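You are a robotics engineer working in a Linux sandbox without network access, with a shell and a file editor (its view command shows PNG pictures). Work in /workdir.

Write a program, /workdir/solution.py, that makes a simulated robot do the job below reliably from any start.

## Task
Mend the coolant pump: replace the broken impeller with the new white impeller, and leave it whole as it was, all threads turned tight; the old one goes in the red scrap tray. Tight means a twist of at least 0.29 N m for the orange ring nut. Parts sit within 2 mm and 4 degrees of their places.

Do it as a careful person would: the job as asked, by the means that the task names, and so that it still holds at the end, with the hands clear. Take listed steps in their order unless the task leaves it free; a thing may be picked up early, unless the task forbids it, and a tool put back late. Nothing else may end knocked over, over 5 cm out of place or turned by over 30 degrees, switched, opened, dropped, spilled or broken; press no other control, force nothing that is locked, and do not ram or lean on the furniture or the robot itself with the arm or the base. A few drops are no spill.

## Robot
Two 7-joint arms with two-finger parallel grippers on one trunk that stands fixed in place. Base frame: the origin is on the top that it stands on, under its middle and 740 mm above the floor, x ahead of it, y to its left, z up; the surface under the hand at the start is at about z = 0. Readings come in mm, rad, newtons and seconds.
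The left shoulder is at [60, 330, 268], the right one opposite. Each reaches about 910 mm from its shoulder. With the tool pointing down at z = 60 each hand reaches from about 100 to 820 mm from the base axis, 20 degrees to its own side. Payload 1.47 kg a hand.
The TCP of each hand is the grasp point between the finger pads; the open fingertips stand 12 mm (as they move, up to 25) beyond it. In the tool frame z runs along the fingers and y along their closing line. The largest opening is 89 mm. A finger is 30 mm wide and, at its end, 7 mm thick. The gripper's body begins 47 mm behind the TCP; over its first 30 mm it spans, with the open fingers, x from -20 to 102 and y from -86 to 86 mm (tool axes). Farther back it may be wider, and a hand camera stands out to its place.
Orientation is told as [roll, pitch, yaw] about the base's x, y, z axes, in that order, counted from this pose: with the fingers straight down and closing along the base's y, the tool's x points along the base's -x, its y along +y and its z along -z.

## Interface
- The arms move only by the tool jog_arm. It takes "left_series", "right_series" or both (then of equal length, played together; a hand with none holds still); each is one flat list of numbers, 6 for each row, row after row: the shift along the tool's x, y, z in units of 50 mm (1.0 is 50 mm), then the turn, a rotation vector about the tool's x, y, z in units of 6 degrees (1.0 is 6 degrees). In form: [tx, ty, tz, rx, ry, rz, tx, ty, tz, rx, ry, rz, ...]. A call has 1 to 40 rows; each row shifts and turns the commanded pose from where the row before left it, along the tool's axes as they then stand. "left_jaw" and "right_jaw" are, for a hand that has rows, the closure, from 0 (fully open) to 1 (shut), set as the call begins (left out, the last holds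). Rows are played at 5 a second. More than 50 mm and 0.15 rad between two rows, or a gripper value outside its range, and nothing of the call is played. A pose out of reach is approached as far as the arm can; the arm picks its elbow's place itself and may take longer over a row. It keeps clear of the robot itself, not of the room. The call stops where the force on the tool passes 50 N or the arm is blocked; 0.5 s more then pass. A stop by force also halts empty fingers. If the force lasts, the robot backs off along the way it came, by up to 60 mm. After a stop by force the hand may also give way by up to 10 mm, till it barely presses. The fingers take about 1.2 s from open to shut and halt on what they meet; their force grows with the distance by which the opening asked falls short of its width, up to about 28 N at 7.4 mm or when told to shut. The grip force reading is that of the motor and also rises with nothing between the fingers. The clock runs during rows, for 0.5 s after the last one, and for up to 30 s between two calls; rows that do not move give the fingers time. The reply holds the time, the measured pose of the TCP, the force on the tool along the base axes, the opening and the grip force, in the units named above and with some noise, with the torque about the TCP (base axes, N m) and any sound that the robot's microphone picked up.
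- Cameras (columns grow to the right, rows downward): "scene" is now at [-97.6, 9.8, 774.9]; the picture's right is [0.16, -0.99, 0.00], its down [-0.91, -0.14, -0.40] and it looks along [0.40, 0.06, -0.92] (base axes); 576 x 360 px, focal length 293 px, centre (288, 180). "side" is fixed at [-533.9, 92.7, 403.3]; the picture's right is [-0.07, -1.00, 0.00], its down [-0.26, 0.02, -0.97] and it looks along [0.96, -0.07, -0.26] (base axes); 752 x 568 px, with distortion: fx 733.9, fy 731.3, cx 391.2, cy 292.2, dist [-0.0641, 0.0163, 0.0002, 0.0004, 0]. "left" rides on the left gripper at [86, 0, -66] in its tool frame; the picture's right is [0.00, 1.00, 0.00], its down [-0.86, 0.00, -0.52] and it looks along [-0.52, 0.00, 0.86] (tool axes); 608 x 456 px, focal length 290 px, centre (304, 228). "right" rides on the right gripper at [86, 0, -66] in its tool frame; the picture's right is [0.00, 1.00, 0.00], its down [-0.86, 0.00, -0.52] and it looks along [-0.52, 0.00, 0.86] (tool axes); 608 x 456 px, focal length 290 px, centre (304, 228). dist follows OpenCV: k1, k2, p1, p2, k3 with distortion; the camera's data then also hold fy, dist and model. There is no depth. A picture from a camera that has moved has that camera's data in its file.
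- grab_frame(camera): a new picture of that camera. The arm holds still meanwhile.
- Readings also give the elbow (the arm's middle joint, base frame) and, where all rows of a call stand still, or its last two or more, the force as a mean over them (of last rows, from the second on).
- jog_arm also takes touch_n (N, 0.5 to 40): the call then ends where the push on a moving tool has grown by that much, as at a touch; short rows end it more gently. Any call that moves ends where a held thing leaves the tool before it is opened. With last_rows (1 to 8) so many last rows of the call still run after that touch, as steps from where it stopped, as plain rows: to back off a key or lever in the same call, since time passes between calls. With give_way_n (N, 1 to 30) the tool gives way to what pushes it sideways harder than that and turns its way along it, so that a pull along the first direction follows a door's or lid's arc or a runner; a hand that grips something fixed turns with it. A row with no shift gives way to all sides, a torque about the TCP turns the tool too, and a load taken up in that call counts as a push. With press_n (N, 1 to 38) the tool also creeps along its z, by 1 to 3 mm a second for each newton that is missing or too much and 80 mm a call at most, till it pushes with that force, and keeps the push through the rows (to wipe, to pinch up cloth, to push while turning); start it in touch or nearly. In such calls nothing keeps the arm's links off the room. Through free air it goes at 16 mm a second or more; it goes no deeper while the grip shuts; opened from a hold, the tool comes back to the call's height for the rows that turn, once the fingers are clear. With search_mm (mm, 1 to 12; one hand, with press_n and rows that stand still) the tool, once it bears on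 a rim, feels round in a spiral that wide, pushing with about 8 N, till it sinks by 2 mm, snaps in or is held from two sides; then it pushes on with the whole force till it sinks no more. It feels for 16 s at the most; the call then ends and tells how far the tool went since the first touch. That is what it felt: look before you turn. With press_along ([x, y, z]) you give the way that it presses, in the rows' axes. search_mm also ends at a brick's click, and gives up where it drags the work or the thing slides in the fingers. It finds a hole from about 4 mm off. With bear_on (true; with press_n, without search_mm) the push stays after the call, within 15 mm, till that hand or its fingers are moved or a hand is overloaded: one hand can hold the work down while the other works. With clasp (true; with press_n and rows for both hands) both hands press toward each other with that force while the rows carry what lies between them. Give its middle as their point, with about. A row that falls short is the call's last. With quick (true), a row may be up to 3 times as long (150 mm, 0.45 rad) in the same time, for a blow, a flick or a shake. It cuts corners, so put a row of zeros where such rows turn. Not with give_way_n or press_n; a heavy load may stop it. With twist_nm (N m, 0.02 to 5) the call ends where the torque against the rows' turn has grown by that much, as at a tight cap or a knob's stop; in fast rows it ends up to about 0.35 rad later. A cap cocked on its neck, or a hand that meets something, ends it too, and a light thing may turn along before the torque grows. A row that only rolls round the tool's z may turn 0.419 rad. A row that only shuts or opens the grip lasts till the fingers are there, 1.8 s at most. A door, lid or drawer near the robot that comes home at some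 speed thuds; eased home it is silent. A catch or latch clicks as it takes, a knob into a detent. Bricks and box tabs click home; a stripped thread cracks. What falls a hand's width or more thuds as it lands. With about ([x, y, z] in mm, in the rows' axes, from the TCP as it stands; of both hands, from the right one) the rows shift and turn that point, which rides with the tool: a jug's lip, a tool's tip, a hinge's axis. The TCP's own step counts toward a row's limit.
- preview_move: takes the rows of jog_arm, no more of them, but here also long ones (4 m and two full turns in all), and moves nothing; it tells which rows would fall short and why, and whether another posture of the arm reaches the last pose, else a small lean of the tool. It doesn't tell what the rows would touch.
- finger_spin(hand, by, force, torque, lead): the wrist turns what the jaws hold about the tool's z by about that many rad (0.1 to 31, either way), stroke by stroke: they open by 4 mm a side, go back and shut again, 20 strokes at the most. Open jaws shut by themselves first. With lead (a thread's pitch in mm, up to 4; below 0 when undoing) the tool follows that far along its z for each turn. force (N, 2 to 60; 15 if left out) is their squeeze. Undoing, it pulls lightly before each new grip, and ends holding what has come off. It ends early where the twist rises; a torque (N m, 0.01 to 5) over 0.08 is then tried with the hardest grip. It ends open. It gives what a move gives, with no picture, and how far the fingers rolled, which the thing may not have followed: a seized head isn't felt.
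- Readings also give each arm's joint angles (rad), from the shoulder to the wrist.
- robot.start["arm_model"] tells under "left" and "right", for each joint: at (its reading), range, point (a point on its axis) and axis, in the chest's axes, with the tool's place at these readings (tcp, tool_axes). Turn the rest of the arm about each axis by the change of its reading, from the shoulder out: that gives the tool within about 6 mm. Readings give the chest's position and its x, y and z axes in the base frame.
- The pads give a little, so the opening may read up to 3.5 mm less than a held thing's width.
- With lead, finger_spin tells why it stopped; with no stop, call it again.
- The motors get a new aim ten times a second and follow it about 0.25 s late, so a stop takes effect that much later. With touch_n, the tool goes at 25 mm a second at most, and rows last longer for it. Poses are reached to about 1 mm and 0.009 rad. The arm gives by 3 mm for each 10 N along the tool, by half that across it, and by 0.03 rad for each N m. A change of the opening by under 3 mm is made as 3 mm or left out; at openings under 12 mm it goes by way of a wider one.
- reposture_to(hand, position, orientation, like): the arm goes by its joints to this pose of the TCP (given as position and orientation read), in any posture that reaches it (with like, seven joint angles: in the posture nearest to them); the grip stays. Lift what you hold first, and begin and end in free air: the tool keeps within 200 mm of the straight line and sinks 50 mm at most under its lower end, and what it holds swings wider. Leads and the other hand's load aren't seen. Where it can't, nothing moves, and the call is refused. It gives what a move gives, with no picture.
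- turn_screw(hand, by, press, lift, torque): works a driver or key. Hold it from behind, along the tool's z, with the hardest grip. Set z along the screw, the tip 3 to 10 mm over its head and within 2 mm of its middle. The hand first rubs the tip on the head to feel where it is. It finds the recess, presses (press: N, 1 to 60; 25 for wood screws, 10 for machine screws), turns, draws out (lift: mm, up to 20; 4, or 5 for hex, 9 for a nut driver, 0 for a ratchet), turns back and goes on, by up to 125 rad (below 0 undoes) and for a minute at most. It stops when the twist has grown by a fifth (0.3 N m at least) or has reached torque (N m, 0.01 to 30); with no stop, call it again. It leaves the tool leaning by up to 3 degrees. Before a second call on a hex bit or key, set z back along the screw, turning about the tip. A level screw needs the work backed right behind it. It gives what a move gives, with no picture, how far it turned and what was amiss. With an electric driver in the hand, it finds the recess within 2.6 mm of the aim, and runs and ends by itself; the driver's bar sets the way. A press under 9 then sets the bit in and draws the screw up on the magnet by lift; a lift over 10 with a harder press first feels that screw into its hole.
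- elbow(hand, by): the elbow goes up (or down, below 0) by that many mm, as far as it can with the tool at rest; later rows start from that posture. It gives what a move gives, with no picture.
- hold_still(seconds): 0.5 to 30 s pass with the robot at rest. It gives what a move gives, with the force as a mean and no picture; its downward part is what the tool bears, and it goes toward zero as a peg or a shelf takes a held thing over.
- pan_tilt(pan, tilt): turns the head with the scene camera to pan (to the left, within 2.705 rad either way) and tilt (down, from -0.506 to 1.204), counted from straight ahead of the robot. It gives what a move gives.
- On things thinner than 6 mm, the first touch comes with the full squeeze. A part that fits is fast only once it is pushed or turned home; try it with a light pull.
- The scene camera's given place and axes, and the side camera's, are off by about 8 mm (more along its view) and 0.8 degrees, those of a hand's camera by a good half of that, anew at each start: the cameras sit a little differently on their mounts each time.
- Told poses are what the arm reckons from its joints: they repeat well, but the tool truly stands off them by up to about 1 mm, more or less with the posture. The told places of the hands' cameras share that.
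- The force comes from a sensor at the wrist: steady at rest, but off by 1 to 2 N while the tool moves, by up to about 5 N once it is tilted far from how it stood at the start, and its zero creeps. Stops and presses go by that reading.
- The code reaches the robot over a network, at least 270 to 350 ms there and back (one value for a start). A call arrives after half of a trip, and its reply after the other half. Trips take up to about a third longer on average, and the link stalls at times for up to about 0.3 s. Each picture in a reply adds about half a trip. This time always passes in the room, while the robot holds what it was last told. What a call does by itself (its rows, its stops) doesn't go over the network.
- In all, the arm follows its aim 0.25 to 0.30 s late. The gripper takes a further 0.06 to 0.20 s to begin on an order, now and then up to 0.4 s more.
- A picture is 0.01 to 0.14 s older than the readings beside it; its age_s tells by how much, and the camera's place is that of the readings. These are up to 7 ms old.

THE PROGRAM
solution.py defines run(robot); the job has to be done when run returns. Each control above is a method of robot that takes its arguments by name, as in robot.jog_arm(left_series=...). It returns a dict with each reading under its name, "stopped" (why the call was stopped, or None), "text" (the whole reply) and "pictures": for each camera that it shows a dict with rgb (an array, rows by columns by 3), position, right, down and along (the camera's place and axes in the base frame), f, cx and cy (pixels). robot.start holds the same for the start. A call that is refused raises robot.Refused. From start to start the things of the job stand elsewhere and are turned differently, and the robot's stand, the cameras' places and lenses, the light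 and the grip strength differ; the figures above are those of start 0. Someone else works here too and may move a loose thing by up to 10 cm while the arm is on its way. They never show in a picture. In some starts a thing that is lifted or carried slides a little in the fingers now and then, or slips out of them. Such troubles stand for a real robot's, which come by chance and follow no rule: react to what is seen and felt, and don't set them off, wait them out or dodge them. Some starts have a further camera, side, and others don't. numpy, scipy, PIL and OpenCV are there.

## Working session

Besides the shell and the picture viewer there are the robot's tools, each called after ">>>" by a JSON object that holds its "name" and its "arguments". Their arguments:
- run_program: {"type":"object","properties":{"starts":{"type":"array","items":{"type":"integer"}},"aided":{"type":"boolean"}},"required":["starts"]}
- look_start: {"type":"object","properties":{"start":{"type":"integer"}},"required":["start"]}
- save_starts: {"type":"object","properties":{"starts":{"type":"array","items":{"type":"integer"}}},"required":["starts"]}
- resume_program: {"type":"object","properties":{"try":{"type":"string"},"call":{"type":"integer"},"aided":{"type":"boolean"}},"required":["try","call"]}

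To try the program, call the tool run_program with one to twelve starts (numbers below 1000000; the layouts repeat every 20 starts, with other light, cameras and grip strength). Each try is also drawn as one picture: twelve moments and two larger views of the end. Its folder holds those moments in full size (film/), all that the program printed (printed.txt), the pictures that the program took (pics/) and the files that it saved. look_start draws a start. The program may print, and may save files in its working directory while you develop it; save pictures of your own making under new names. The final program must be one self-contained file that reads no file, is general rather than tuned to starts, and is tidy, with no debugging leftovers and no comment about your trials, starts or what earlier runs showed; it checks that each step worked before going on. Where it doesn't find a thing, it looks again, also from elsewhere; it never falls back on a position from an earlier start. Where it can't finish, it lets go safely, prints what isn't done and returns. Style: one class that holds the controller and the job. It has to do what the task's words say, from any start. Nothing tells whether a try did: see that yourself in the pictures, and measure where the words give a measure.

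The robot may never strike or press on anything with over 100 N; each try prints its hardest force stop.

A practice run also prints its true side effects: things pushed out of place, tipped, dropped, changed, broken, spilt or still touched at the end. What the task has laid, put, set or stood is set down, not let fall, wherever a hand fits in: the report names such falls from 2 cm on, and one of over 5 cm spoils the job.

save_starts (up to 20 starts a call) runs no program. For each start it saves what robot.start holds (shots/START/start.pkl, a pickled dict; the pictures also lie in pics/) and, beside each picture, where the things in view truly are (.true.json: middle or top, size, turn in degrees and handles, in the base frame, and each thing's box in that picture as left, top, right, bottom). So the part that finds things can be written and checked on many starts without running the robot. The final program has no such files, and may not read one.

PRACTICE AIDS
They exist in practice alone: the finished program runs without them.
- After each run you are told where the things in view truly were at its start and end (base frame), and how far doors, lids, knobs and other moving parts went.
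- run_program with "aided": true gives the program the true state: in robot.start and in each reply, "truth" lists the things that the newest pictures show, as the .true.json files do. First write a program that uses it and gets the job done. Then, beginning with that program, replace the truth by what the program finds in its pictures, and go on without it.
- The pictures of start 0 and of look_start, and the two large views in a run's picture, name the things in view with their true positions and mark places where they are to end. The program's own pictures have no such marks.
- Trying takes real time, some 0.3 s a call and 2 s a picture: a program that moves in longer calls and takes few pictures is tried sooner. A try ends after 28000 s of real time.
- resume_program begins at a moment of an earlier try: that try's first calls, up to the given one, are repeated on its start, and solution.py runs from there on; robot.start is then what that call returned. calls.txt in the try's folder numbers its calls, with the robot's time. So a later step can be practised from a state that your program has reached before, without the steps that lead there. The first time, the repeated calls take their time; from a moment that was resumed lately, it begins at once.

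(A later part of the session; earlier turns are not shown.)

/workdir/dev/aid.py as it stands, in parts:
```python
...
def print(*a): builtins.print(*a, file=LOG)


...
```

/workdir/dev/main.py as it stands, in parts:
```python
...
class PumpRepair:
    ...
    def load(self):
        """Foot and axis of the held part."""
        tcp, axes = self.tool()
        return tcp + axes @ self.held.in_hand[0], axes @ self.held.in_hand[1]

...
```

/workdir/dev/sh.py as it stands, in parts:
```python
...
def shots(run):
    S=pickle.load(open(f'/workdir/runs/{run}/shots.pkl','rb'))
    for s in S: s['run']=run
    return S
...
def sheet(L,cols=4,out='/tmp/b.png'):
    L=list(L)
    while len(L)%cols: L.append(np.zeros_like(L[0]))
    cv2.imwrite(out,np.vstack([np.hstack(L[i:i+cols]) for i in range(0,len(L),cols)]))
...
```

```bash
cd /workdir; sed -n 1130,1550p dev/main.py
```

```text
            x, _, z = np.moveaxis((shank - tcp[:, None]) @ axes, 2, 0)
            taken = np.clip(np.minimum(12 - np.abs(x), tip - z), 0, 1).sum(1)
            merit = clear.all(1) * (taken - np.abs(offsets - (0, 0, tip - 15)) @ (0.2, 0, 0.01))
            if merit.max() > 4:
                poses.append((*tcp[merit.argmax()], turn, lean))
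        return poses

    def grip_here(self, part):
        """The grip on a part that is nearest to how the hand stands."""
        here = self.pose()
        poses = self.grips(part, part.foot, part.axis, here[3], [here[4] * (abs(here[4]) > 0.04)])
        poses = poses[np.abs(poses[:, 3] - here[3]) < 0.4]
        if not len(poses):
            raise RuntimeError(f"the {part.name} does not lie as it seemed to")
        return poses[0]

    @staticmethod
    def slant(held):
        """The lean at which a part is upright whose axis in the tool frame is held."""
        return np.arctan2(held[0], -held[2])

    def settings(self, part, in_hand, lean, place):
        """Leans at which to set down a part that is gripped at some lean, as (lean, cost)."""
        if self.rough and abs(in_hand[1][1]) > 0.3:
            return [(lean, 36 - 5 * abs(in_hand[1][1]))]
        slant = self.slant(in_hand[1])
        if place == "pump":
            return [(slant, 0.0)]
        body, options = self.hand_balls(self.gape(part), None)[1], {}
        for (i, rest), off, side in itertools.product(enumerate(part.rests), (0, 0.5, 1), (-1, 1)):
            lean = round((slant + side * (rest + off * part.sway) + np.pi) % (2 * np.pi) - np.pi, 6)
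            pose = self.holding_at(part, in_hand, np.zeros(3), 0, lean)
            if -0.85 < lean < 1.25 and (pose[2] + body[:, :3] @ self.axes_of(pose)[2] - body[:, 3]).min() > 6:
                options[lean] = (14 if place == "bench" else 1) * i + 5 * off * part.sway
        ranked = sorted(options.items(), key=lambda option: option[1] + 3 * abs(option[0]))
        return ranked[:1 if abs(slant) < 0.6 else 4]

    def holding_at(self, part, in_hand, spot, yaw, lean):
        """The tool pose at which a part rests on a spot, given its foot and axis in the tool frame."""
        axes = self.axes_of(np.array([0, 0, 0, yaw, lean]))
        return np.r_[self.resting(part, spot, axes @ in_hand[1]) - axes @ in_hand[0], yaw, lean]

    def reach_for(self, part, place=None):
        """Bring the open fingers round a part, in a grip that suits the place it goes to."""
        goals = self.grips(part, part.foot, part.axis, self.pose()[3], None if place else LEANS[:1])
        extra = self.tolls(self.hand, part, part.foot, part.axis, goals, place)
        spot = self.ground(part, part.foot, part.axis)
        rise = max(part.height, 53 - spot[2]) - (part.tips if part.axis[2] > 0.95 else 3) + 14
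        if self.travel(goals, rise, self.gape(part), self.spared(spot, part), extra) is None:
            raise RuntimeError(f"there is no clear way to the {part.name}")
        for stage in ("over", "round"):
            last = part.foot
            if not self.spot(self.photo(), part):
                part.foot, part.last = None, last
                raise RuntimeError(f"the {part.name} is not where it was")
            if np.linalg.norm(part.foot - last) > (15 if stage == "over" else 6):
                raise RuntimeError(f"the {part.name} has moved")
            goal = self.grip_here(part)
            if stage == "over":
                self.move(np.r_[goal[:2], self.pose()[2], goal[3:]])
            if self.move(goal, step=5, touch=6):
                raise RuntimeError(f"the fingers met something on their way to the {part.name}")

    def close_on(self, part):
        self.grip(0)
        width = self.read("grip_width")
        if not (width > 8 if self.rough else abs(width - part.width) < 4):
            self.grip(self.gape(part))
            raise RuntimeError(f"the fingers missed the {part.name}")
        tcp, axes = self.tool()
        kept = (1, self.rough, 1)
        part.in_hand = axes.T @ (part.foot - tcp) * kept, self.unit(axes.T @ part.axis * kept)
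        part.steady = part.place != "astray" and part.axis[2] > 0.99

    def lift_out(self, part):
        """Lift the gripped part clear of what it stood in or on."""
        spot, before = self.ground(part, part.foot, part.axis), part.place
        self.held, part.foot, part.place = part, None, "hand"
        if self.move(self.lifted(20 if self.at_pump(spot) else 6), step=5, touch=12):
            self.release(before)
            raise RuntimeError(f"the {part.name} is stuck")
        self.move(self.lifted(max(self.brim(spot) + 20 - self.ground(part, *self.load())[2], 0)), step=25)

    def brim(self, spot):
        """The height that a load has to pass at a spot."""
        if not self.at_pump(spot):
            return 30 if self.in_tray(spot) else 10
        tops = [p.foot[2] + p.height for p in self.parts if p.foot is not None and self.at_pump(p.foot)]
        return max([self.housing.height, *tops])

    def release(self, place):
        part = self.held
        part.foot, part.axis = self.load()
        part.place, self.held = place, None
        self.grip(self.gape(part))
        self.rough = False

    def free_spots(self, part, failed):
        """Places on the mat with room for a part and for the hand round it, the best first."""
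        low, high = self.mat.min(0), self.mat.max(0)
        spots = np.array([(x, y, 0) for x in np.arange(low[0], high[0], 15) for y in np.arange(low[1], high[1], 15)
                          if cv2.pointPolygonTest(self.mat, (x, y), True) > part.radius + 8
                          and not self.in_tray(np.array([x, y, 0]))])
        balls = np.c_[spots + UP, np.zeros(len(spots))][:, None]
        room = self.gap_to_blocks(balls, self.room_blocks())
        own = self.gap_to_blocks(balls, self.robot_blocks())
        from_pump = np.linalg.norm(spots - self.pump, axis=1)
        from_base = np.linalg.norm(spots[:, :2] - self.model[self.hand]["point"][0][:2], axis=1)
        merit = (np.minimum(room, 70) + np.minimum(own, 130) + np.minimum(from_pump, 150) - 0.15 * from_pump
                 - np.maximum(np.abs(from_base - 420) - 130, 0))
        chosen = []
        for i in np.argsort(-merit):
            if room[i] > part.radius + 22 and all(np.linalg.norm(spots[i] - spot) > 50 for spot in chosen + failed):
                chosen.append(spots[i])
        return chosen[:5]

    def next_grips(self, part, spots, axes):
        """What it costs to grip a part again that is let go on each spot, if it does not come to stand upright."""
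        rough, self.rough, costs = self.rough, False, {}
        cases = [(*spot, *self.fallen(part, axis).round(1)) for spot, axis in zip(spots, axes)]
        for case in set(cases):
            spot, axis = np.array(case[:3]), self.fallen(part, np.array(case[3:]))
            ways = {0: 0} if axis[2] > 0.95 else self.ease(
                self.hand, part, self.resting(part, spot, axis), axis, "bench", (-0.6, 0.75))
            costs[case] = min(ways.values(), default=50)
        self.rough = rough
        return np.array([costs[case] for case in cases])

    def check_tray(self, view):
        """Find the tray anew in a picture from over it, or else from higher up."""
        if not self.find_tray(view):
            pose = self.pose()
            self.rise_to(pose[2] + 130)
            if not self.find_tray(self.photo()):
                raise RuntimeError("the tray is not where it was")
            self.move(pose)

    def carry(self, place, failed):
        """Carry the held part over a place and line it up. Returns the spot and the pose to go down to."""
        part, here = self.held, self.pose()
        spots = self.free_spots(part, failed) if place == "bench" else [self.destination(part, place)]
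        settings = self.settings(part, part.in_hand, here[4], place)
        if not spots or not settings:
            raise RuntimeError(f"there is no room to set the {part.name} down")
        spots, yaws, leans, costs = zip(*[(spot, yaw, *setting) for spot in spots for yaw in self.around(here[3])
                                          for setting in settings])
        goals = np.array([self.holding_at(part, part.in_hand, *option) for option in zip(spots, yaws, leans)])
        if place == "bench":
            costs = costs + self.next_grips(part, spots, self.axes_of(goals) @ part.in_hand[1])
        rise = self.brim(spots[0]) + 20 - spots[0][2]
        goal = self.travel(goals, rise + (60 if place == "tray" else 35), None, self.spared(spots[0]), costs)
        if goal is None:
            raise RuntimeError(f"there is no clear way for the {part.name} to the {place}")
        spot, earlier = spots[np.abs(goals - goal).sum(1).argmin()], self.photo()
        if place == "tray":
            self.check_tray(earlier)
            if np.linalg.norm(self.destination(part, place) - spot) > 25:
                return self.carry(place, failed)
            spot = self.destination(part, place)
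        self.move(goal + (0, 0, rise, 0, 0), step=15)
        tilt = goal[4] - self.slant(part.in_hand[1])
        if not self.rough:
            self.measure_load(self.photo(), earlier)
        lean = (tilt + self.slant(part.in_hand[1]) + np.pi) % (2 * np.pi) - np.pi
        goal = self.holding_at(part, part.in_hand, spot, self.pose()[3], lean)
        self.move(goal + (0, 0, rise, 0, 0))
        return spot, goal

    def height_over(self, spot):
        return self.ground(self.held, *self.load())[2] - spot[2]

    def lower(self, spot, goal):
        """Lower the held part until it bears, feeling for the opening at the pump. True if it is down on its spot."""
        fitting = self.at_pump(spot)
        gate = self.held.gate if fitting else 3
        near = goal + (0, 0, gate + 4, 0, 0)
        if not (self.move(near, step=5, touch=3) or self.move(near)
                or self.move(goal - (0, 0, 9, 0, 0), step=2, touch=3)):
            return False
        if fitting and 2 < self.height_over(spot) < gate + 4:
            self.play(np.zeros((2, 6)), press_n=6, search_mm=6, press_along=(-UP @ self.tool()[1]).tolist())
        return self.height_over(spot) < (3 if fitting else 14)

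    def put(self, place):
        """Set the held part down on the bench, in the tray or in the pump, and see how it has ended."""
        part, failed = self.held, []
        while not self.lower(*(aim := self.carry(place, failed))):
            failed.append(aim[0])
            part.steady = False
            if len(failed) > 2:
                raise RuntimeError(f"the {part.name} does not go down to its place")
            self.move(self.lifted(25), step=10)
        spot = aim[0]
        self.release("astray")
        self.move(self.lifted(part.height - part.tips + (10 if part.axis[2] > 0.99 else 45)), step=15)
        if place != "pump":
            part.axis = self.fallen(part, part.axis)
            part.foot = self.resting(part, spot, part.axis)
        if not self.spot(self.photo(), part):
            part.foot, part.last = None, spot
        elif place != "pump" or self.seated(part, spot[2]):
            part.place = place

    def best_hand(self, part, place):
        """The hand that suits a part and its place best, or None if neither can take it."""
        other = HANDS[self.hand == "left"]
        cost = self.effort(self.hand, part, place)
        if cost > 7 and self.effort(other, part, place) < cost - 5:
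            return other
        return self.hand if np.isfinite(cost) else None

    def fetch(self, part, place):
        """Pick a part up by its shank; if neither hand can, lean further and take a toppled one roughly."""
        hand = self.best_hand(part, place)
        if not hand:
            self.rough, self.leans = part.axis[2] < 0.95, LEANS + MORE_LEANS
            hand = self.best_hand(part, place)
        self.use(hand or self.hand)
        self.reach_for(part, place)
        self.close_on(part)
        self.lift_out(part)

    def bring(self, part, place):
        """Take a part to a place. One that has toppled is first stood up on the bench.

        One that has fallen into the tray is set down there anew if it can be taken.
        """
        toppled = part.axis[2] < 0.9
        if place == "tray" and self.in_tray(part.foot + part.belly * part.axis):
            part.place = place
        if part is self.nut and self.at_pump(part.foot) and part.foot[2] < part.seat + LOOSE + 3:
            self.unscrew()
        else:
            self.fetch(part, place)
        self.put("bench" if (toppled or self.rough) and place == "pump" else place)

    # ------------------------------------------------------------------ the thread

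    def free_turn(self):
        """How far the hand can turn over the pump from where it stands, clockwise (below 0) and against."""
        ends = []
        for way in (-1, 1):
            path = self.pose() + np.outer(way * 0.2 * np.arange(36), (0, 0, 0, 1, 0))
            cost = self.strain(self.hand, self.read("joint angles"), path[None], NUT["opening"], self.spared(self.pump))
            count = int(np.logical_and.accumulate(np.isfinite(cost[0])).sum()) - 1
            while count > 1 and not self.allowed(path[:count]):
                count -= 2
            ends.append(way * 0.2 * max(count - 1, 0))
        if ends[1] - ends[0] < 1.2:
            raise RuntimeError("no room to turn the hand over the pump")
        return ends

    def roll(self, angle, pitch=0.0, pace=0.3, **guard):
        """Turn the hand about the upright, counter-clockwise and upwards along a thread if positive."""
        count = int(np.ceil(abs(angle) / pace))
        row = np.array([0, 0, -angle / (2 * np.pi) * pitch / 50, 0, 0, -np.degrees(angle) / 6]) / max(count, 1)
        return self.play(np.tile(row, (count, 1)), **guard)

    def wind_up(self, way, most):
        """Turn the open hand back, take the nut, and tell how far it can now be turned that way."""
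        self.grip(self.nut.opening)
        back, forth = np.abs(self.free_turn())[::way]
        back = np.clip(most - forth, 0, back)
        self.roll(-way * back)
        self.nut.foot, self.nut.axis = np.r_[self.pump[:2], self.nut.foot[2]], UP
        self.move(self.grip_here(self.nut))
        self.close_on(self.nut)
        return min(back + forth, most)

    def unscrew(self):
        """Turn the nut until a light pull lifts it off."""
        nut = self.nut
        self.use(self.turner)
        self.reach_for(nut)
        for _ in range(24):
            angle = self.wind_up(1, max((nut.seat + LOOSE + 0.4 - nut.foot[2]) / PITCH * 2 * np.pi, 1.5))
            self.roll(angle, PITCH)
            nut.foot = nut.foot + angle / (2 * np.pi) * PITCH * UP
            if nut.foot[2] > nut.seat + LOOSE and not self.move(self.lifted(5), step=2, touch=5):
                nut.foot = nut.foot + 5 * UP
                self.lift_out(nut)
                return
            if nut.foot[2] > nut.seat + LOOSE + 3:
                break
        self.grip(nut.opening)
        raise RuntimeError("the ring nut does not come off")

    def twist(self):
        """The steady twist on the tool about the upright."""
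        self.state = self.robot.hold_still(seconds=0.5)
        return self.read("torque")[2]

    def tighten(self):
        """Turn the nut on in small steps; True if the twist on it is read as tight more than once."""
        self.grip(self.nut.opening)
        idle, twists = self.twist(), []
        for _ in range(int(self.wind_up(-1, 0.45) / 0.035)):
            self.roll(-0.035)
            twists.append(self.twist() - idle)
        self.grip(self.nut.opening)
        return sum(twist > TIGHT for twist in twists) > 1

    def run_down(self):
        """Turn the nut down its thread until it resists at its seat; False if it jams on the way."""
        nut, jams = self.nut, 0
        for _ in range(24):
            brisk = (nut.foot[2] - nut.seat - 0.8) / PITCH * 2 * np.pi
            angle = self.wind_up(-1, max(brisk, 0) + 5)
            brisk = np.clip(brisk, 0, angle)
            stopped = self.roll(-brisk, PITCH, twist_nm=0.2) or self.roll(brisk - angle, PITCH, 0.1, twist_nm=0.2)
            nut.foot = nut.foot - angle / (2 * np.pi) * PITCH * UP
            self.grip(nut.opening)
            if stopped or nut.foot[2] < nut.seat:
                if not self.spot(self.photo(), nut):
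                    raise RuntimeError("the ring nut is not seen on the pump")
                if stopped and nut.foot[2] < nut.seat + 1.5:
                    return True
                jams += 1
            if jams > 3:
                break
        return False

    def screw_on(self):
        """Run the nut down, tighten it and look at it. If it jams, the cover under it is in doubt."""
        self.use(self.turner)
        self.reach_for(self.nut)
        if not self.run_down():
            self.cover.place = "astray"
            raise RuntimeError("the ring nut does not come home")
        if not (any(self.tighten() for _ in range(3)) and any(self.tighten() for _ in range(3))):
            raise RuntimeError("the ring nut is not tight yet")
        self.move(self.lifted(35), step=15)
        view = self.photo()
        self.tight = all(self.spot(view, part) and self.seated(part, part.seat) for part in (self.nut, self.cover))
        if not self.tight:
            raise RuntimeError("the ring nut and the cover are not seen in their seats")

    # ------------------------------------------------------------------ the job

    def prepare(self):
        """Find the pump, choose the hand for the thread and get it ready."""
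        self.survey()
        turner = min(HANDS, key=lambda hand: 2 * self.ease(hand, self.nut, self.nut.foot).get(0.0, 50)
                     + self.effort(hand, self.old, "tray"))
        self.use(turner)
        self.turner = turner

    def unplaced(self):
        """The parts that are not yet where they are to end, with their places, in the order of the job."""
        goals = [(self.old, "tray"), (self.new, "pump"), (self.cover, "pump"), (self.nut, "pump")]
        return list(itertools.dropwhile(lambda goal: goal[0].place == goal[1], goals))

    def next_step(self):
        """What has to be done next as things stand, as (words, action, arguments); None at the end."""
        if not self.turner:
            return "find the pump and the tray", self.prepare
        if self.held:
            return f"set the {self.held.name} down", self.put, "bench"
        for part in self.parts:
            if part.foot is None:
                return f"find the {part.name}", self.look_for, part
        unplaced = self.unplaced()
        if not unplaced:
            return None if self.tight else ("screw the ring nut tight", self.screw_on)
        in_the_way = [(part, "bench") for part, _ in unplaced[:0:-1] if part.place != "bench"]
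        part, place = (in_the_way + unplaced)[0]
        return f"bring the {part.name} to the {place}", self.bring, part, place

    def attempt(self, action, *arguments):
        """Do something; after a mishap tell of it and get the hand clear of the work. True if all went well."""
        try:
            action(*arguments)
            return True
        except (RuntimeError, self.robot.Refused) as mishap:
            print(f"Mishap: {mishap}.")
        if action != self.back_off:
            self.attempt(self.back_off)
        return False

    def back_off(self):
        self.rough = self.rough and bool(self.held)
        if self.hand:
            if self.shut and not self.held:
                self.grip(float(np.clip(self.read("grip_width") + 14, 40, FULL_OPENING)))
            self.rise_to(self.brim(self.pose()[:3]) + 85)

    def start_afresh(self):
        self.rise_to(340)
        self.swing(self.hand, self.ready(self.hand)[0])

    def let_go(self):
        """Lower the held part onto whatever is below it and leave it there."""
        self.move(self.lifted(-self.ground(self.held, *self.load())[2] - 5), step=5, touch=3)
        self.release("astray")

    def mend(self):
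        """Take step after step. One that keeps coming up is done in more and more varied ways."""
        tries, mishaps = Counter(), 0
        while (step := self.next_step()) and tries[step[0]] < 14 and mishaps < 6:
            self.variety = 2 * max(tries[step[0]] - 4, 0)
            tries[step[0]] += 1
            mishaps = 0 if self.attempt(*step[1:]) else mishaps + 1
            if mishaps in (2, 4) and self.hand:
                self.attempt(self.start_afresh)
        if self.held:
            self.attempt(self.put, "bench")
        if self.held:
            self.attempt(self.let_go)
        self.attempt(self.stow)
        if step:
            undone = [f"the {part.name} is not set in the {place}" for part, place in self.unplaced()]
            print(f"Could not {step[0]}. Not done: {'; '.join(undone + ['the ring nut is not tightened'])}.")
        else:
            print("The pump is mended and the broken impeller is in the scrap tray.")


def run(robot):
    PumpRepair(robot).mend()
```

```bash
cd /workdir; ls runs | tail -5; ls runs/021* | head -30; cat dev/rep.sh; cat dev/aid.py; cat dev/sh.py; cat /tmp/v19.py
```

```text
021_start32
021_start33
021_start34
021_start35
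021_start38
runs/021_start20:
calls.txt
film
film.png
log.txt
pics
printed.txt
shots.pkl
solution.py

runs/021_start21:
calls.txt
film
film.png
log.txt
pics
printed.txt
shots.pkl
solution.py

runs/021_start22:
calls.txt
film
film.png
log.txt
pics
printed.txt
shots.pkl
solution.py

#!/bin/bash
# rep.sh RUN : mishaps and oddities per start
for d in /workdir/runs/$1_start*; do echo "--- $(basename $d) $(grep -c '== STEP' $d/log.txt) steps $(tail -1 $d/log.txt | cut -c1-8)"; grep -h "Mishap\|FAILED\|on pump\|INJECTED\|REFUSED\|NONE\|first touch\|Could not\|Error${2:+\|$2}" $d/log.txt | cut -c1-${W:-150} | head -${N:-12}; done


import pickle, time, traceback
TRUE = {"ring nut": "orange ring nut", "inlet cover": "grey inlet cover", "broken impeller": "broken impeller", "new impeller": "white impeller"}
np.set_printoptions(precision=2, suppress=True, linewidth=220)
import builtins
LOG = open("log.txt", "w", buffering=1)
def print(*a): builtins.print(*a, file=LOG)


class Spy:
    def __init__(s, robot):
        s.r = robot; s.start = robot.start; s.Refused = robot.Refused; s.n = 0; s.truth = {}; s.job = None; s.note(robot.start); s.t = 0
    def note(s, r):
        s.fresh = {o["name"]: o for o in r.get("truth") or [] if "centre" in o}
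        s.truth.update(s.fresh)
    def __getattr__(s, name):
        def call(**k):
            s.n += 1
            try:
                r = getattr(s.r, name)(**k)
            except s.r.Refused as e:
                print(f"   #{s.n} {name} REFUSED {e}"); raise
            s.t = r.get("time", s.t)
            if name == "grab_frame": s.note(r); s.picture = r["pictures"][k["camera"]]
            ex = [x for x in r["text"].split("\n") if not x.startswith(("time", "left_", "right_", "chest", "head", "left joints", "right joints", "taken", "every row"))]
            if name in ("reposture_to", "elbow"):
                h = k["hand"]; print(f"   #{s.n} {name} t={s.t} {h} p={r[h + '_position']}")
            if ex and name != "hold_still" and not (len(ex) == 1 and "as much as was asked" in ex[0]): print(f"   #{s.n} {name}: {' / '.join(ex)[:200]}")
            return r
        return call


class Aided(PumpRepair):
    shots = []
    def say(s, *a): print(f"#{s.robot.n} t={s.robot.t:.0f}", *a)
    def photo(s, camera=None):
        v = super().photo(camera); p = dict(s.robot.picture); p["rgb"] = cv2.imencode(".png", p["rgb"])[1]
        s.shots.append(dict(n=s.robot.n, picture=p, camera=camera or s.hand, state={k: x for k, x in s.state.items() if k not in ("pictures", "truth")}, truth=dict(s.robot.fresh),
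                            mount=dict(s.mount), by=[f.name for f in traceback.extract_stack()[-5:-1]], pump=s.pump, held=s.held and (s.held.name, s.held.in_hand),
                            parts={p.name: (p.foot, p.axis, p.place) for p in s.parts},
                            world=pickle.dumps({k: getattr(s, k, None) for k in ("fixtures", "tray", "tray_angle", "mat", "parked", "pump_seen", "turner")})))
        return v
    def off(s, part, foot, axis):
        o = s.robot.fresh.get(TRUE[part.name]); mid = foot + axis * part.height / 2
        return f"mid {mid.round()} tilt {np.degrees(np.arccos(np.clip(axis[2], -1, 1))):.0f}" + (f"/{o['tilt']} err {(mid - o['centre']).round(1)}" if o else "")
    def next_step(s):
        r = super().next_step(); s.say("== STEP", r and r[0]); return r
    def calibrate(s):
        super().calibrate(); t = s.robot.truth.get("orange ring nut"); s.say("mount", s.mount[s.hand][:3], s.mount[s.hand][3:] * 1000, "pump", s.pump, t and t["centre"])
    def settle(s, *a, **k):
        r = super().settle(*a, **k); s.scores.append(round(float(r[0]), 2)); return r
    scores = []
    def spot(s, view, part):
        s.scores = []; ok = super().spot(view, part); s.say("spot" if ok else "spot FAILED", part.name, s.scores, s.off(part, part.foot, part.axis)); return ok
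    def spot_on_pump(s, view, part):
        s.scores = []; t = time.process_time(); ok = super().spot_on_pump(view, part); o = s.robot.truth.get(TRUE[part.name])
        s.say("on pump", ok, part.name, s.scores, s.off(part, part.foot, part.axis) if ok else o and (o["centre"], o["tilt"]), f"cpu {time.process_time() - t:.1f}"); return ok
    def best_hand(s, part, place):
        h = super().best_hand(part, place)
        if h != s.hand or s.rough: s.say("best hand", h, "ROUGH" * bool(s.rough))
        return h
    def scan(s, view, part, *a):
        s.scores = []; r = super().scan(view, part, *a); o = s.robot.fresh.get(TRUE[part.name])
        s.say("scan", part.name, sorted(s.scores)[-2:], s.off(part, *r) if r else f"none; true {o and (o['centre'], o['tilt'])}"); return r
    def measure_load(s, *a):
        s.scores = []; p = s.held; before = p.in_hand; super().measure_load(*a)
        s.say("load" if max(s.scores) > .35 else "load FAILED", p.name, s.scores, "slid", (p.in_hand[0] - before[0]).round(1), s.off(p, *s.load()))
    def find_tray(s, view):
        ok = super().find_tray(view); o = s.robot.fresh.get("red scrap tray"); s.say("tray", ok, s.tray, round(np.degrees(s.tray_angle)), o and (o["centre"], o["yaw"])); return ok
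    def travel(s, *a, **k):
        t = time.process_time(); g = super().travel(*a, **k)
        s.say("travel", s.hand, "NONE" if g is None else f"{g[:3].round()} {np.degrees(g[3:]).round()}", f"cpu {time.process_time() - t:.1f}"); return g
    def roll(s, angle, pitch=0.0, *a, **k):
        r = super().roll(angle, pitch, *a, **k)
        if pitch and angle: s.say(f"roll {angle:.2f} stop={r} z", s.read("position")[2], "F", s.read("contact_force"), "T", s.read("torque")[2])
        return r
    def tighten(s):
        s.tw = []; r = super().tighten(); s.say("TIGHTEN", r, s.tw); return r
    def twist(s):
        r = super().twist(); s.tw.append(round(float(r), 2)); return r
    def lower(s, spot, goal):
        r = super().lower(spot, goal); s.say("lowered" if r else "lower FAILED", f"high {s.height_over(spot):.1f} F", s.read("contact_force")); return r
    def close_on(s, part):
        super().close_on(part)
        if part is not s.nut or part.place != "pump": s.say("closed", part.name, s.read("grip_width"), part.in_hand[0], "F", s.read("contact_force"))
    # ---- practice only: let go of a load on purpose, to rehearse the recovery
    drops = 0
    def put(s, place):
        if not hasattr(s, "rng"):
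            s.rng = np.random.default_rng(int(abs(s.robot.start["pictures"]["scene"]["f"]) * 1000) + SEED); s.puts = 0
            s.when = sorted(s.rng.choice(WHICH, min(DROPS, len(WHICH)), replace=False))
        key = (s.held.name[:3], place)
        order = [("rin", "bench"), ("inl", "bench"), ("bro", "tray"), ("new", "pump"), ("inl", "pump"), ("rin", "pump")]
        if key in order and order.index(key) in s.when:
            s.when.remove(order.index(key)); part = s.held
            there = s.free_spots(part, [])[0] if place == "bench" else s.destination(part, place)
            here = s.pose(); u = s.rng.choice([0, s.rng.uniform(0, 1), s.rng.uniform(0, 1), 1]); xy = here[:2] + u * (there[:2] - here[:2]) + s.rng.normal(0, 8, 2)
            z = max(here[2], (here[2] if u == 0 else 175)) + s.rng.uniform(0, 25)
            lean = s.rng.uniform(-.7, .7)
            mode = s.rng.choice(["pump", "near"]) if MODE == "any" else MODE
            if mode == "pump":
                spot = s.pump + np.r_[s.rng.normal(0, 4, 2), s.brim(s.pump) + s.rng.uniform(3, 12)]; lean = s.rng.uniform(-.25, .25)
                s.travel(np.array([s.holding_at(part, part.in_hand, spot, y, lean) for y in s.around(here[3])]), 0 + 25, None, s.spared(s.pump)); s.move(s.lifted(-25))
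            else:
                if mode == "near":
                    a = s.rng.uniform(0, 6.28); xy = s.pump[:2] + s.rng.uniform(55, 100) * np.array([np.cos(a), np.sin(a)]); z = s.rng.uniform(160, 200); lean = s.rng.choice([-1, 1]) * s.rng.uniform(.5, .9)
                if s.travel(np.array([(*xy, z, y, lean) for y in s.around(here[3])]), 0) is None: s.travel(np.array([(*xy, z + 30, y, lean / 2) for y in s.around(here[3])]), 0)
            s.say("INJECTED DROP", mode, part.name, s.pose().round(1))
            s.state = s.robot.jog_arm(**{s.hand + "_series": [0.] * 6, s.hand + "_jaw": float(1 - (part.width + 12) / 89)}); s.shut = True
            s.state = s.robot.jog_arm(**{s.hand + "_series": [0.] * 6}); part.last, part.place, s.held = s.load()[0], "astray", None
            raise RuntimeError("(let go on purpose)")
        super().put(place)


def run(robot):
    job = Aided(Spy(robot))
    try:
        job.mend()
        builtins.print("done" if job.tight else "NOT DONE", round(job.robot.t))
    except Exception:
        print(traceback.format_exc()[-1200:]); builtins.print("CRASH", traceback.format_exc().split("\n")[-2])
    finally:
        pickle.dump(job.shots, open("shots.pkl", "wb")); print("cpu", time.process_time())
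import sys,pickle,glob,cv2,numpy as np,importlib.util
from types import SimpleNamespace
np.set_printoptions(precision=2,suppress=True,linewidth=200)
sp=importlib.util.spec_from_file_location('main','/workdir/dev/main.py'); M=importlib.util.module_from_spec(sp); sp.loader.exec_module(M)
TRUE={"ring nut":"orange ring nut","inlet cover":"grey inlet cover","broken impeller":"broken impeller","new impeller":"white impeller"}
START=pickle.load(open('/workdir/shots/0/start.pkl','rb'))
def shots(run):
    S=pickle.load(open(f'/workdir/runs/{run}/shots.pkl','rb'))
    for s in S: s['run']=run
    return S
def job_for(s,mount=None):
    j=M.PumpRepair(SimpleNamespace(start=START)); j.state=s['state']; j.mount=dict(mount or s['mount']); j.pump=s['pump']; j.housing.foot=s['pump']
    if s['camera']!='scene': j.hand=s['camera']
    if 'world' in s: vars(j).update(pickle.loads(s['world']))
    for p in j.parts:
        p.foot,p.axis,p.place=s['parts'][p.name]
        if s['held'] and s['held'][0]==p.name: j.held=p; p.in_hand=s['held'][1]; p.steady=True
    pic=dict(s['picture']); pic['rgb']=cv2.imdecode(pic['rgb'],1)
    return j,j.develop(pic,s['camera'])
def crop(v,c,r,Z=480,g=.8):
    s=Z/2/r
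    return cv2.warpAffine((255*(v.rgb[:,:,::-1]/255.)**g).astype(np.uint8),np.array([[s,0,Z/2-s*c[0]],[0,s,Z/2-s*c[1]]]),(Z,Z),flags=cv2.INTER_CUBIC),(lambda u:tuple(np.round((u-c)*s+Z/2).astype(int).tolist()))
def sheet(L,cols=4,out='/tmp/b.png'):
    L=list(L)
    while len(L)%cols: L.append(np.zeros_like(L[0]))
    cv2.imwrite(out,np.vstack([np.hstack(L[i:i+cols]) for i in range(0,len(L),cols)]))
def label(im,t): return cv2.putText(im,t,(4,16),0,.5,(0,255,255),1)
def overlay(j,v,shape,foot,axis,Z=480,dots=True,margin=1.25):
    mid=foot+axis*getattr(shape,'height',220)/2; r=v.f*max(getattr(shape,'height',50)/2,getattr(shape,'radius',25))*margin*1.15/((mid-v.eye)@v.axes[:,2])
    im,f=crop(v,j.project(v,mid),r,Z)
    if dots:
        P,_=j.outline(shape,foot,axis,v.eye); ok=j.in_sight(P,v.eye,[(shape,foot,axis),*j.solids(shape)])
        for u in j.project(v,P[ok]): cv2.circle(im,f(u),1,(0,255,0),-1)
    return im
import sys,time; sys.path.insert(0,'/workdir/dev')
from sh import *
S=shots('021_start24')
for s in S:
    if s['camera']=='right' and (265<s['n']<335 or 400<s['n']<430):
        j,v=job_for(s); j.model=pickle.load(open("/workdir/shots/4/start.pkl",'rb'))['arm_model']
        q=j.read('joint angles'); tcp,ax,pts,hin=j.chain('right',q[None]); B=j.link_balls('right',pts,hin)[0]
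        g=[round(float(j.gap_to_blocks(b[None,None],j.fixtures['panel'])[0])) for b in B]
        print(s['n'],tcp[0].round(),q,'elbow',pts[0,3].round(),g)
print(j.fixtures['panel'],j.model['right']['point'][0])
for k in (0,1,2,4,13,10,3,5,15):
    s=shots(f'019_start{k}')[3]; j,v=job_for(s); j.model=pickle.load(open(f"/workdir/shots/{k}/start.pkl",'rb'))['arm_model']
    print(k,[round(float(j.gap_to_blocks(np.array([[*j.model[h]['point'][0][:2],450,0]]),j.fixtures['panel']))) for h in M.HANDS], round(float(j.gap_to_blocks(np.r_[j.pump[:2],450,0][None],j.fixtures['panel']))))
```

```bash
cd /workdir; grep -n "Mishap\|stop\|== STEP\|elbow\|reposture\|INJECTED" runs/021_start24/log.txt | grep -v "stop=" | cut -c1-220 | head -90; python /tmp/v19.py | tail -40
```

```text
1:#0 t=0 == STEP find the pump and the tray
2:   #1 reposture_to t=3.7 left p=[475.4, 209.9, 871.4]
3:   #2 reposture_to t=7.5 right p=[475.8, -209.4, 870.9]
5:   #5 reposture_to t=15.8 left p=[158.2, -0.9, 340.2]
8:#17 t=30 == STEP find the new impeller
15:#26 t=45 == STEP bring the ring nut to the bench
27:#73 t=134 == STEP bring the inlet cover to the bench
33:#85 t=156 INJECTED DROP mix inlet cover [149.  -32.6 217.8   3.   -0.4]
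34:Mishap: (let go on purpose).
35:#90 t=162 == STEP find the inlet cover
42:#106 t=195 == STEP bring the broken impeller to the tray
52:#128 t=234 == STEP bring the new impeller to the pump
61:#150 t=272 == STEP bring the inlet cover to the pump
70:#172 t=316 == STEP bring the inlet cover to the pump
71:   #173 elbow t=320.2 left p=[188.3, -154.6, 116.7]
72:   #173 elbow: left hand out of reach, approached as far as the arm can: row 1
81:#195 t=357 == STEP bring the ring nut to the pump
87:#207 t=379 INJECTED DROP mix ring nut [152.1  -5.7 194.8   2.3  -0.4]
90:Mishap: (let go on purpose).
92:#212 t=385 == STEP find the ring nut
107:   #241 elbow t=448.3 left p=[364.1, 141.1, 278.9]
117:   #256 reposture_to t=490.4 left p=[476.3, 209.2, 870.7]
118:   #257 reposture_to t=493.0 right p=[159.7, 0.3, 340.5]
123:   #273 elbow t=518.5 right p=[-86.4, -251.8, 278.4]
124:   #273 elbow: right hand out of reach, approached as far as the arm can: row 1 / the right upper arm leant on something, up to 46 N / stops so far: 1 / stopped (right hand): the arm was blocked; the commanded pose 
125:   #275 jog_arm: stops so far: 1
128:   #277 elbow t=529.6 right p=[-174.8, -193.8, 280.1]
129:   #277 elbow: stops so far: 1
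132:   #279 jog_arm: stops so far: 1
135:   #282 jog_arm: the right forearm leant on something, up to 51 N / hardest press of base, trunk or arm so far: 50 N / stops so far: 2 / stopped in row 5 (right hand): the arm was blocked (forearm on something outsid
136:Mishap: the arm was held up: stopped in row 5 (right hand): the arm was blocked (forearm on something outside); the commanded pose is now the measured one.
137:   #284 jog_arm: hardest press of base, trunk or arm so far: 50 N / stops so far: 2
138:   #285 reposture_to t=546.6 right p=[160.0, 0.8, 340.2]
139:   #285 reposture_to: hardest press of base, trunk or arm so far: 50 N / stops so far: 2
140:#285 t=547 == STEP find the ring nut
141:   #287 jog_arm: hardest press of base, trunk or arm so far: 50 N / stops so far: 2
143:   #290 jog_arm: hardest press of base, trunk or arm so far: 50 N / stops so far: 2
144:   #292 jog_arm: hardest press of base, trunk or arm so far: 50 N / stops so far: 2
145:   #294 jog_arm: hardest press of base, trunk or arm so far: 50 N / stops so far: 2
147:   #297 jog_arm: hardest press of base, trunk or arm so far: 50 N / stops so far: 2
150:   #300 jog_arm: hardest press of base, trunk or arm so far: 50 N / stops so far: 2
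153:   #303 jog_arm: hardest press of base, trunk or arm so far: 50 N / stops so far: 2
156:   #306 jog_arm: hardest press of base, trunk or arm so far: 50 N / stops so far: 2
159:   #309 jog_arm: hardest press of base, trunk or arm so far: 50 N / stops so far: 2
162:   #312 jog_arm: hardest press of base, trunk or arm so far: 50 N / stops so far: 2
165:   #315 jog_arm: hardest press of base, trunk or arm so far: 50 N / stops so far: 2
168:   #317 elbow t=631.1 right p=[-114.0, -138.5, 278.2]
169:   #317 elbow: right hand out of reach, approached as far as the arm can: row 1 / hardest press of base, trunk or arm so far: 50 N / stops so far: 2
171:   #319 jog_arm: hardest press of base, trunk or arm so far: 50 N / stops so far: 2
174:   #322 jog_arm: hardest press of base, trunk or arm so far: 50 N / stops so far: 2
177:   #325 jog_arm: hardest press of base, trunk or arm so far: 50 N / stops so far: 2
180:   #328 jog_arm: hardest press of base, trunk or arm so far: 50 N / stops so far: 2
183:   #331 jog_arm: hardest press of base, trunk or arm so far: 50 N / stops so far: 2
186:   #334 jog_arm: hardest press of base, trunk or arm so far: 50 N / stops so far: 2
187:   #335 reposture_to t=678.6 right p=[475.7, -210.2, 871.3]
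188:   #335 reposture_to: hardest press of base, trunk or arm so far: 50 N / stops so far: 2
189:   #336 reposture_to t=681.2 left p=[152.4, -3.1, 340.5]
190:   #336 reposture_to: hardest press of base, trunk or arm so far: 50 N / stops so far: 2
191:   #338 jog_arm: hardest press of base, trunk or arm so far: 50 N / stops so far: 2
194:   #340 elbow t=690.8 left p=[-179.5, 287.1, 281.9]
195:   #340 elbow: left hand out of reach, approached as far as the arm can: row 1 / hardest press of base, trunk or arm so far: 50 N / stops so far: 2
196:   #342 jog_arm: hardest press of base, trunk or arm so far: 50 N / stops so far: 2
199:   #344 elbow t=700.8 left p=[425.0, 189.4, 279.8]
200:   #344 elbow: hardest press of base, trunk or arm so far: 50 N / stops so far: 2
201:   #346 jog_arm: hardest press of base, trunk or arm so far: 50 N / stops so far: 2
204:   #349 jog_arm: hardest press of base, trunk or arm so far: 50 N / stops so far: 2
207:   #351 elbow t=724.3 left p=[402.9, 436.1, 279.5]
208:   #351 elbow: hardest press of base, trunk or arm so far: 50 N / stops so far: 2
210:   #353 jog_arm: hardest press of base, trunk or arm so far: 50 N / stops so far: 2
213:   #356 jog_arm: hardest press of base, trunk or arm so far: 50 N / stops so far: 2
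216:   #359 jog_arm: hardest press of base, trunk or arm so far: 50 N / stops so far: 2
219:   #361 elbow t=748.6 left p=[155.0, 526.8, 280.4]
220:   #361 elbow: left hand out of reach, approached as far as the arm can: row 1 / hardest press of base, trunk or arm so far: 50 N / stops so far: 2
221:   #363 jog_arm: hardest press of base, trunk or arm so far: 50 N / stops so far: 2
224:   #366 jog_arm: hardest press of base, trunk or arm so far: 50 N / stops so far: 2
227:   #368 elbow t=774.9 left p=[126.4, -80.0, 278.6]
228:   #368 elbow: left hand out of reach, approached as far as the arm can: row 1 / hardest press of base, trunk or arm so far: 50 N / stops so far: 2
229:   #370 jog_arm: hardest press of base, trunk or arm so far: 50 N / stops so far: 2
232:   #373 jog_arm: hardest press of base, trunk or arm so far: 50 N / stops so far: 2
235:   #375 elbow t=804.8 left p=[131.3, -74.5, 280.4]
236:   #375 elbow: left hand out of reach, approached as far as the arm can: row 1 / hardest press of base, trunk or arm so far: 50 N / stops so far: 2
238:   #377 jog_arm: hardest press of base, trunk or arm so far: 50 N / stops so far: 2
241:   #379 elbow t=817.9 left p=[71.3, -43.8, 279.8]
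242:   #379 elbow: left hand out of reach, approached as far as the arm can: row 1 / hardest press of base, trunk or arm so far: 50 N / stops so far: 2
244:   #380 elbow t=819.2 left p=[71.2, -43.8, 279.9]
245:   #380 elbow: left hand out of reach, approached as far as the arm can: row 1 / hardest press of base, trunk or arm so far: 50 N / stops so far: 2
247:   #381 elbow t=820.6 left p=[71.2, -43.8, 279.9]
248:   #381 elbow: left hand out of reach, approached as far as the arm can: row 1 / hardest press of base, trunk or arm so far: 50 N / stops so far: 2
250:   #382 elbow t=822.2 left p=[71.2, -43.9, 279.9]
251:   #382 elbow: left hand out of reach, approached as far as the arm can: row 1 / hardest press of base, trunk or arm so far: 50 N / stops so far: 2
267 [156. -15. 184.] [ 1.34 -0.43 -0.06  2.59 -0.03  0.99 -0.58] elbow [  46. -403.  556.] [297, 210, 192, 196, 151, 268, 305, 335, 351]
269 [155. -14. 186.] [ 1.72 -0.47 -0.42  2.58 -0.22  1.01 -2.62] elbow [  95. -416.  551.] [280, 192, 157, 152, 110, 229, 275, 315, 341]
272 [ -87. -253.  279.] [ 1.38 -1.53  0.5   2.61  0.55  1.99 -0.34] elbow [ -20. -610.  327.] [295, 169, 111, 95, 59, 183, 241, 294, 333]
276 [-174. -193.  279.] [ 1.38 -1.17  0.74  2.44  0.67  1.72  1.94] elbow [ -23. -573.  419.] [295, 175, 122, 124, 101, 239, 310, 376, 428]
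280 [ 450. -163.  280.] [ 1.82 -0.59 -1.14  2.05 -0.55  1.39  2.02] elbow [ 142. -459.  523.] [274, 179, 130, 89, 44, 68, 78, 82, 71]
291 [156. -13. 195.] [ 0.93 -0.46  0.32  2.56  0.17  1.03  1.46] elbow [  -5. -389.  552.] [306, 228, 228, 242, 196, 308, 335, 356, 363]
293 [155. -13. 196.] [ 1.34 -0.44 -0.06  2.56 -0.03  1.02 -0.58] elbow [  45. -407.  555.] [296, 209, 190, 194, 149, 266, 303, 335, 352]
295 [156. -13. 195.] [ 1.73 -0.48 -0.42  2.56 -0.22  1.04 -2.62] elbow [  95. -419.  550.] [279, 191, 155, 150, 108, 228, 274, 315, 342]
298 [253.  47. 280.] [ 1.21 -0.18 -0.11  2.09 -0.02  1.24  0.17] elbow [  64. -334.  566.] [301, 227, 226, 233, 184, 281, 309, 331, 339]
301 [  95. -169.  279.] [ 1.3  -1.18  0.04  2.69  0.03  1.62  0.38] elbow [  -9. -571.  429.] [298, 182, 136, 116, 71, 178, 222, 259, 283]
304 [246. -37. 280.] [ 1.97 -0.65 -0.75  2.29 -0.43  1.38 -1.61] elbow [ 150. -453.  524.] [266, 169, 111, 88, 49, 140, 190, 234, 264]
307 [ 72.  47. 280.] [ 1.71 -0.34 -0.15  2.23 -0.05  1.25  0.65] elbow [  75. -378.  561.] [280, 204, 180, 194, 158, 289, 347, 399, 436]
310 [161. 197. 280.] [ 1.56  0.21 -0.2   1.64  0.04  1.3   2.52] elbow [  72. -220.  544.] [288, 252, 277, 309, 266, 387, 432, 471, 496]
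313 [336.  41. 280.] [ 1.13 -0.05 -0.2   1.95 -0.01  1.24 -2.09] elbow [  85. -302.  563.] [302, 233, 239, 241, 190, 270, 285, 294, 289]
316 [-114. -138.  278.] [ 0.5  -1.69  0.67  2.39  0.89  2.24  1.17] elbow [-216. -442.  275.] [304, 268, 308, 352, 314, 434, 455, 469, 470]
320 [-151. -313.  280.] [ 2.67 -1.01  0.25  2.61  0.21  1.53  0.81] elbow [ 250. -443.  467.] [221, 141, 55, 25, 51, 123, 199, 268, 323]
323 [486.  -8. 277.] [ 1.26  0.25 -0.7   1.65  0.17  1.31  2.74] elbow [ 126. -235.  542.] [299, 249, 270, 260, 210, 253, 237, 216, 180]
326 [154. 250. 279.] [ 1.59  0.4  -0.23  1.39  0.08  1.37  1.47] elbow [  69. -169.  519.] [286, 268, 309, 346, 304, 426, 472, 512, 538]
329 [ 486. -164.  277.] [ 1.12 -0.09 -0.73  1.97 -0.06  1.24  0.53] elbow [  97. -334.  563.] [303, 232, 236, 210, 162, 173, 149, 120, 77]
332 [ 251. -402.  281.] [ 1.03 -1.5  -0.6   2.54 -0.66  1.99 -1.3 ] elbow [ -63. -593.  333.] [305, 206, 185, 138, 96, 94, 89, 79, 54]
402 [186. 196. 280.] [ 1.13  0.23  0.24  1.62 -0.06  1.31  2.19] elbow [  98. -221.  542.] [303, 245, 261, 290, 247, 363, 409, 450, 476]
405 [ -55. -170.  280.] [ 1.55 -1.15  0.37  2.63  0.34  1.62  1.5 ] elbow [  36. -576.  434.] [288, 161, 95, 80, 52, 185, 253, 314, 362]
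408 [ 455. -200.  280.] [ 1.67 -0.58 -1.09  2.08 -0.52  1.38  0.53] elbow [ 120. -464.  527.] [282, 186, 144, 101, 56, 71, 73, 68, 50]
417 [156. -13. 195.] [ 0.39 -0.64  0.8   2.54  0.49  1.13  1.37] elbow [ -89. -351.  525.] [302, 262, 297, 329, 284, 385, 393, 396, 384]
419 [156. -13. 195.] [ 0.84 -0.48  0.4   2.56  0.21  1.04 -0.59] elbow [ -16. -385.  551.] [306, 232, 236, 253, 207, 318, 343, 361, 366]
421 [156. -13. 195.] [ 1.24 -0.44  0.03  2.56  0.02  1.02 -2.62] elbow [  33. -402.  555.] [300, 213, 199, 206, 160, 276, 311, 340, 354]
424 [126.  47. 280.] [ 0.65 -0.41  0.63  2.21  0.25  1.28  0.44] elbow [ -21. -353.  553.] [306, 241, 255, 279, 235, 353, 385, 412, 425]
427 [ 156. -103.  280.] [ 0.94 -0.84  0.16  2.56  0.12  1.42 -0.76] elbow [ -56. -473.  502.] [306, 222, 216, 218, 168, 265, 288, 304, 307]
[array([ 755.7 , -772.57,    0.78, 2000.  ,  500.  ,    0.  , 2000.  ])] [60.0, -330.0, 0.0]
0 [762, 287] 450
1 [762, 300] 451
2 [775, 300] 459
4 [760, 291] 445
13 [764, 287] 453
10 [764, 293] 452
3 [577, 553] 455
5 [559, 553] 449
15 [571, 562] 458
```

View /workdir/runs/021_start24/film.png

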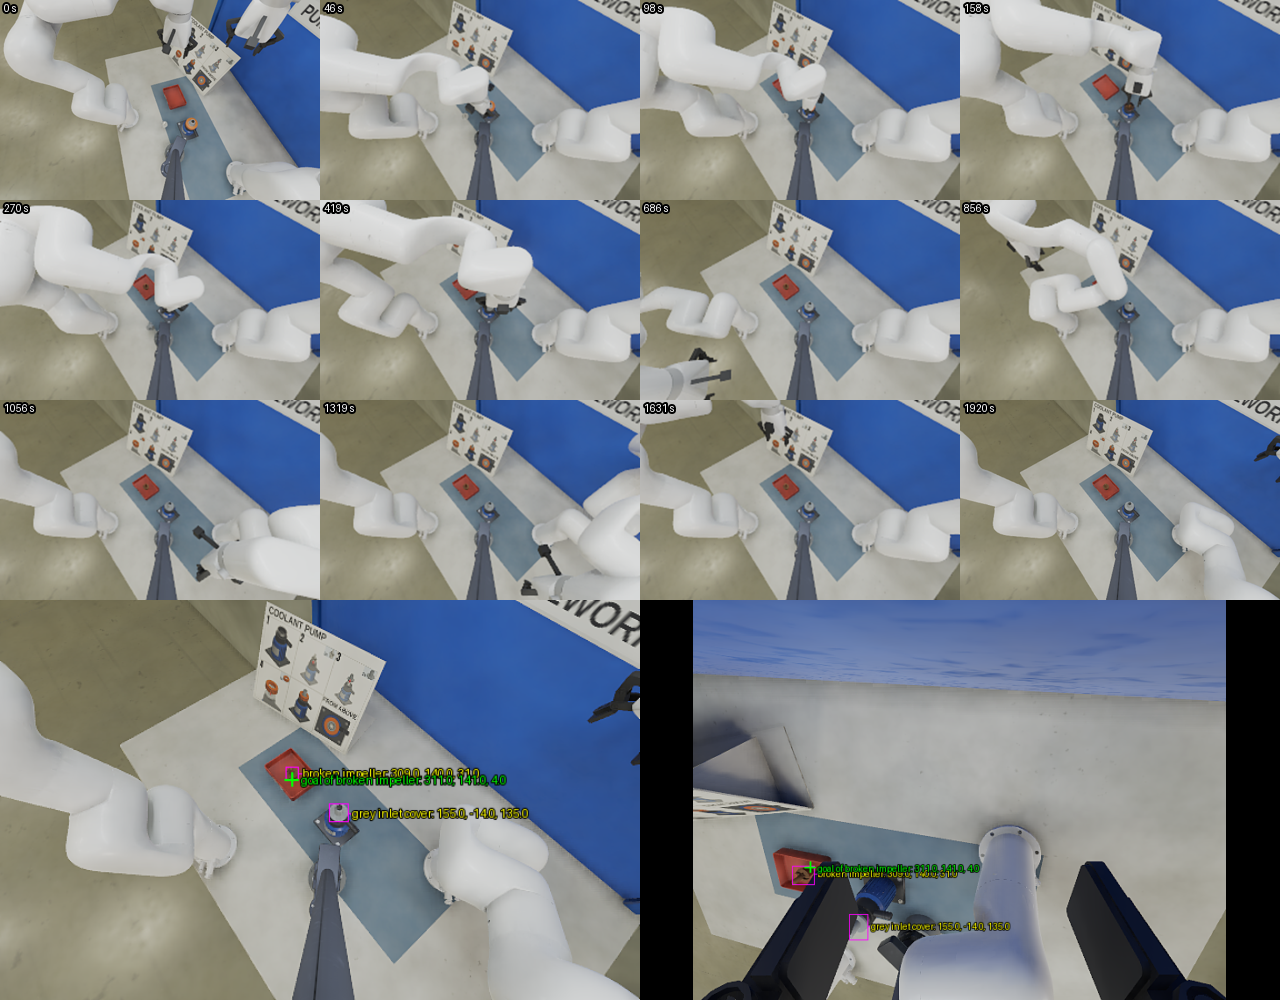

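```bash
cd /workdir; python - <<'E'
import cv2,numpy as np,glob,pickle,sys
sys.path.insert(0,'dev')
from sh import *
L=[]
for k in (4,3):
    S=shots(f'019_start{k}'); s=[x for x in S if x['camera']=='scene'][0]
    L.append(cv2.resize(cv2.imdecode(s['picture']['rgb'],1)[:,:,::-1],(752,470)))
for k in range(20):
    d=pickle.load(open(f'shots/{k}/start.pkl','rb'))
    if 'side' in d['pictures'] and len(L)<6: L.append(cv2.resize(d['pictures']['side']['rgb'][:,:,::-1],(752,470))); print(k)
sheet(L,2)
E
```

```text
0
1
2
3
```

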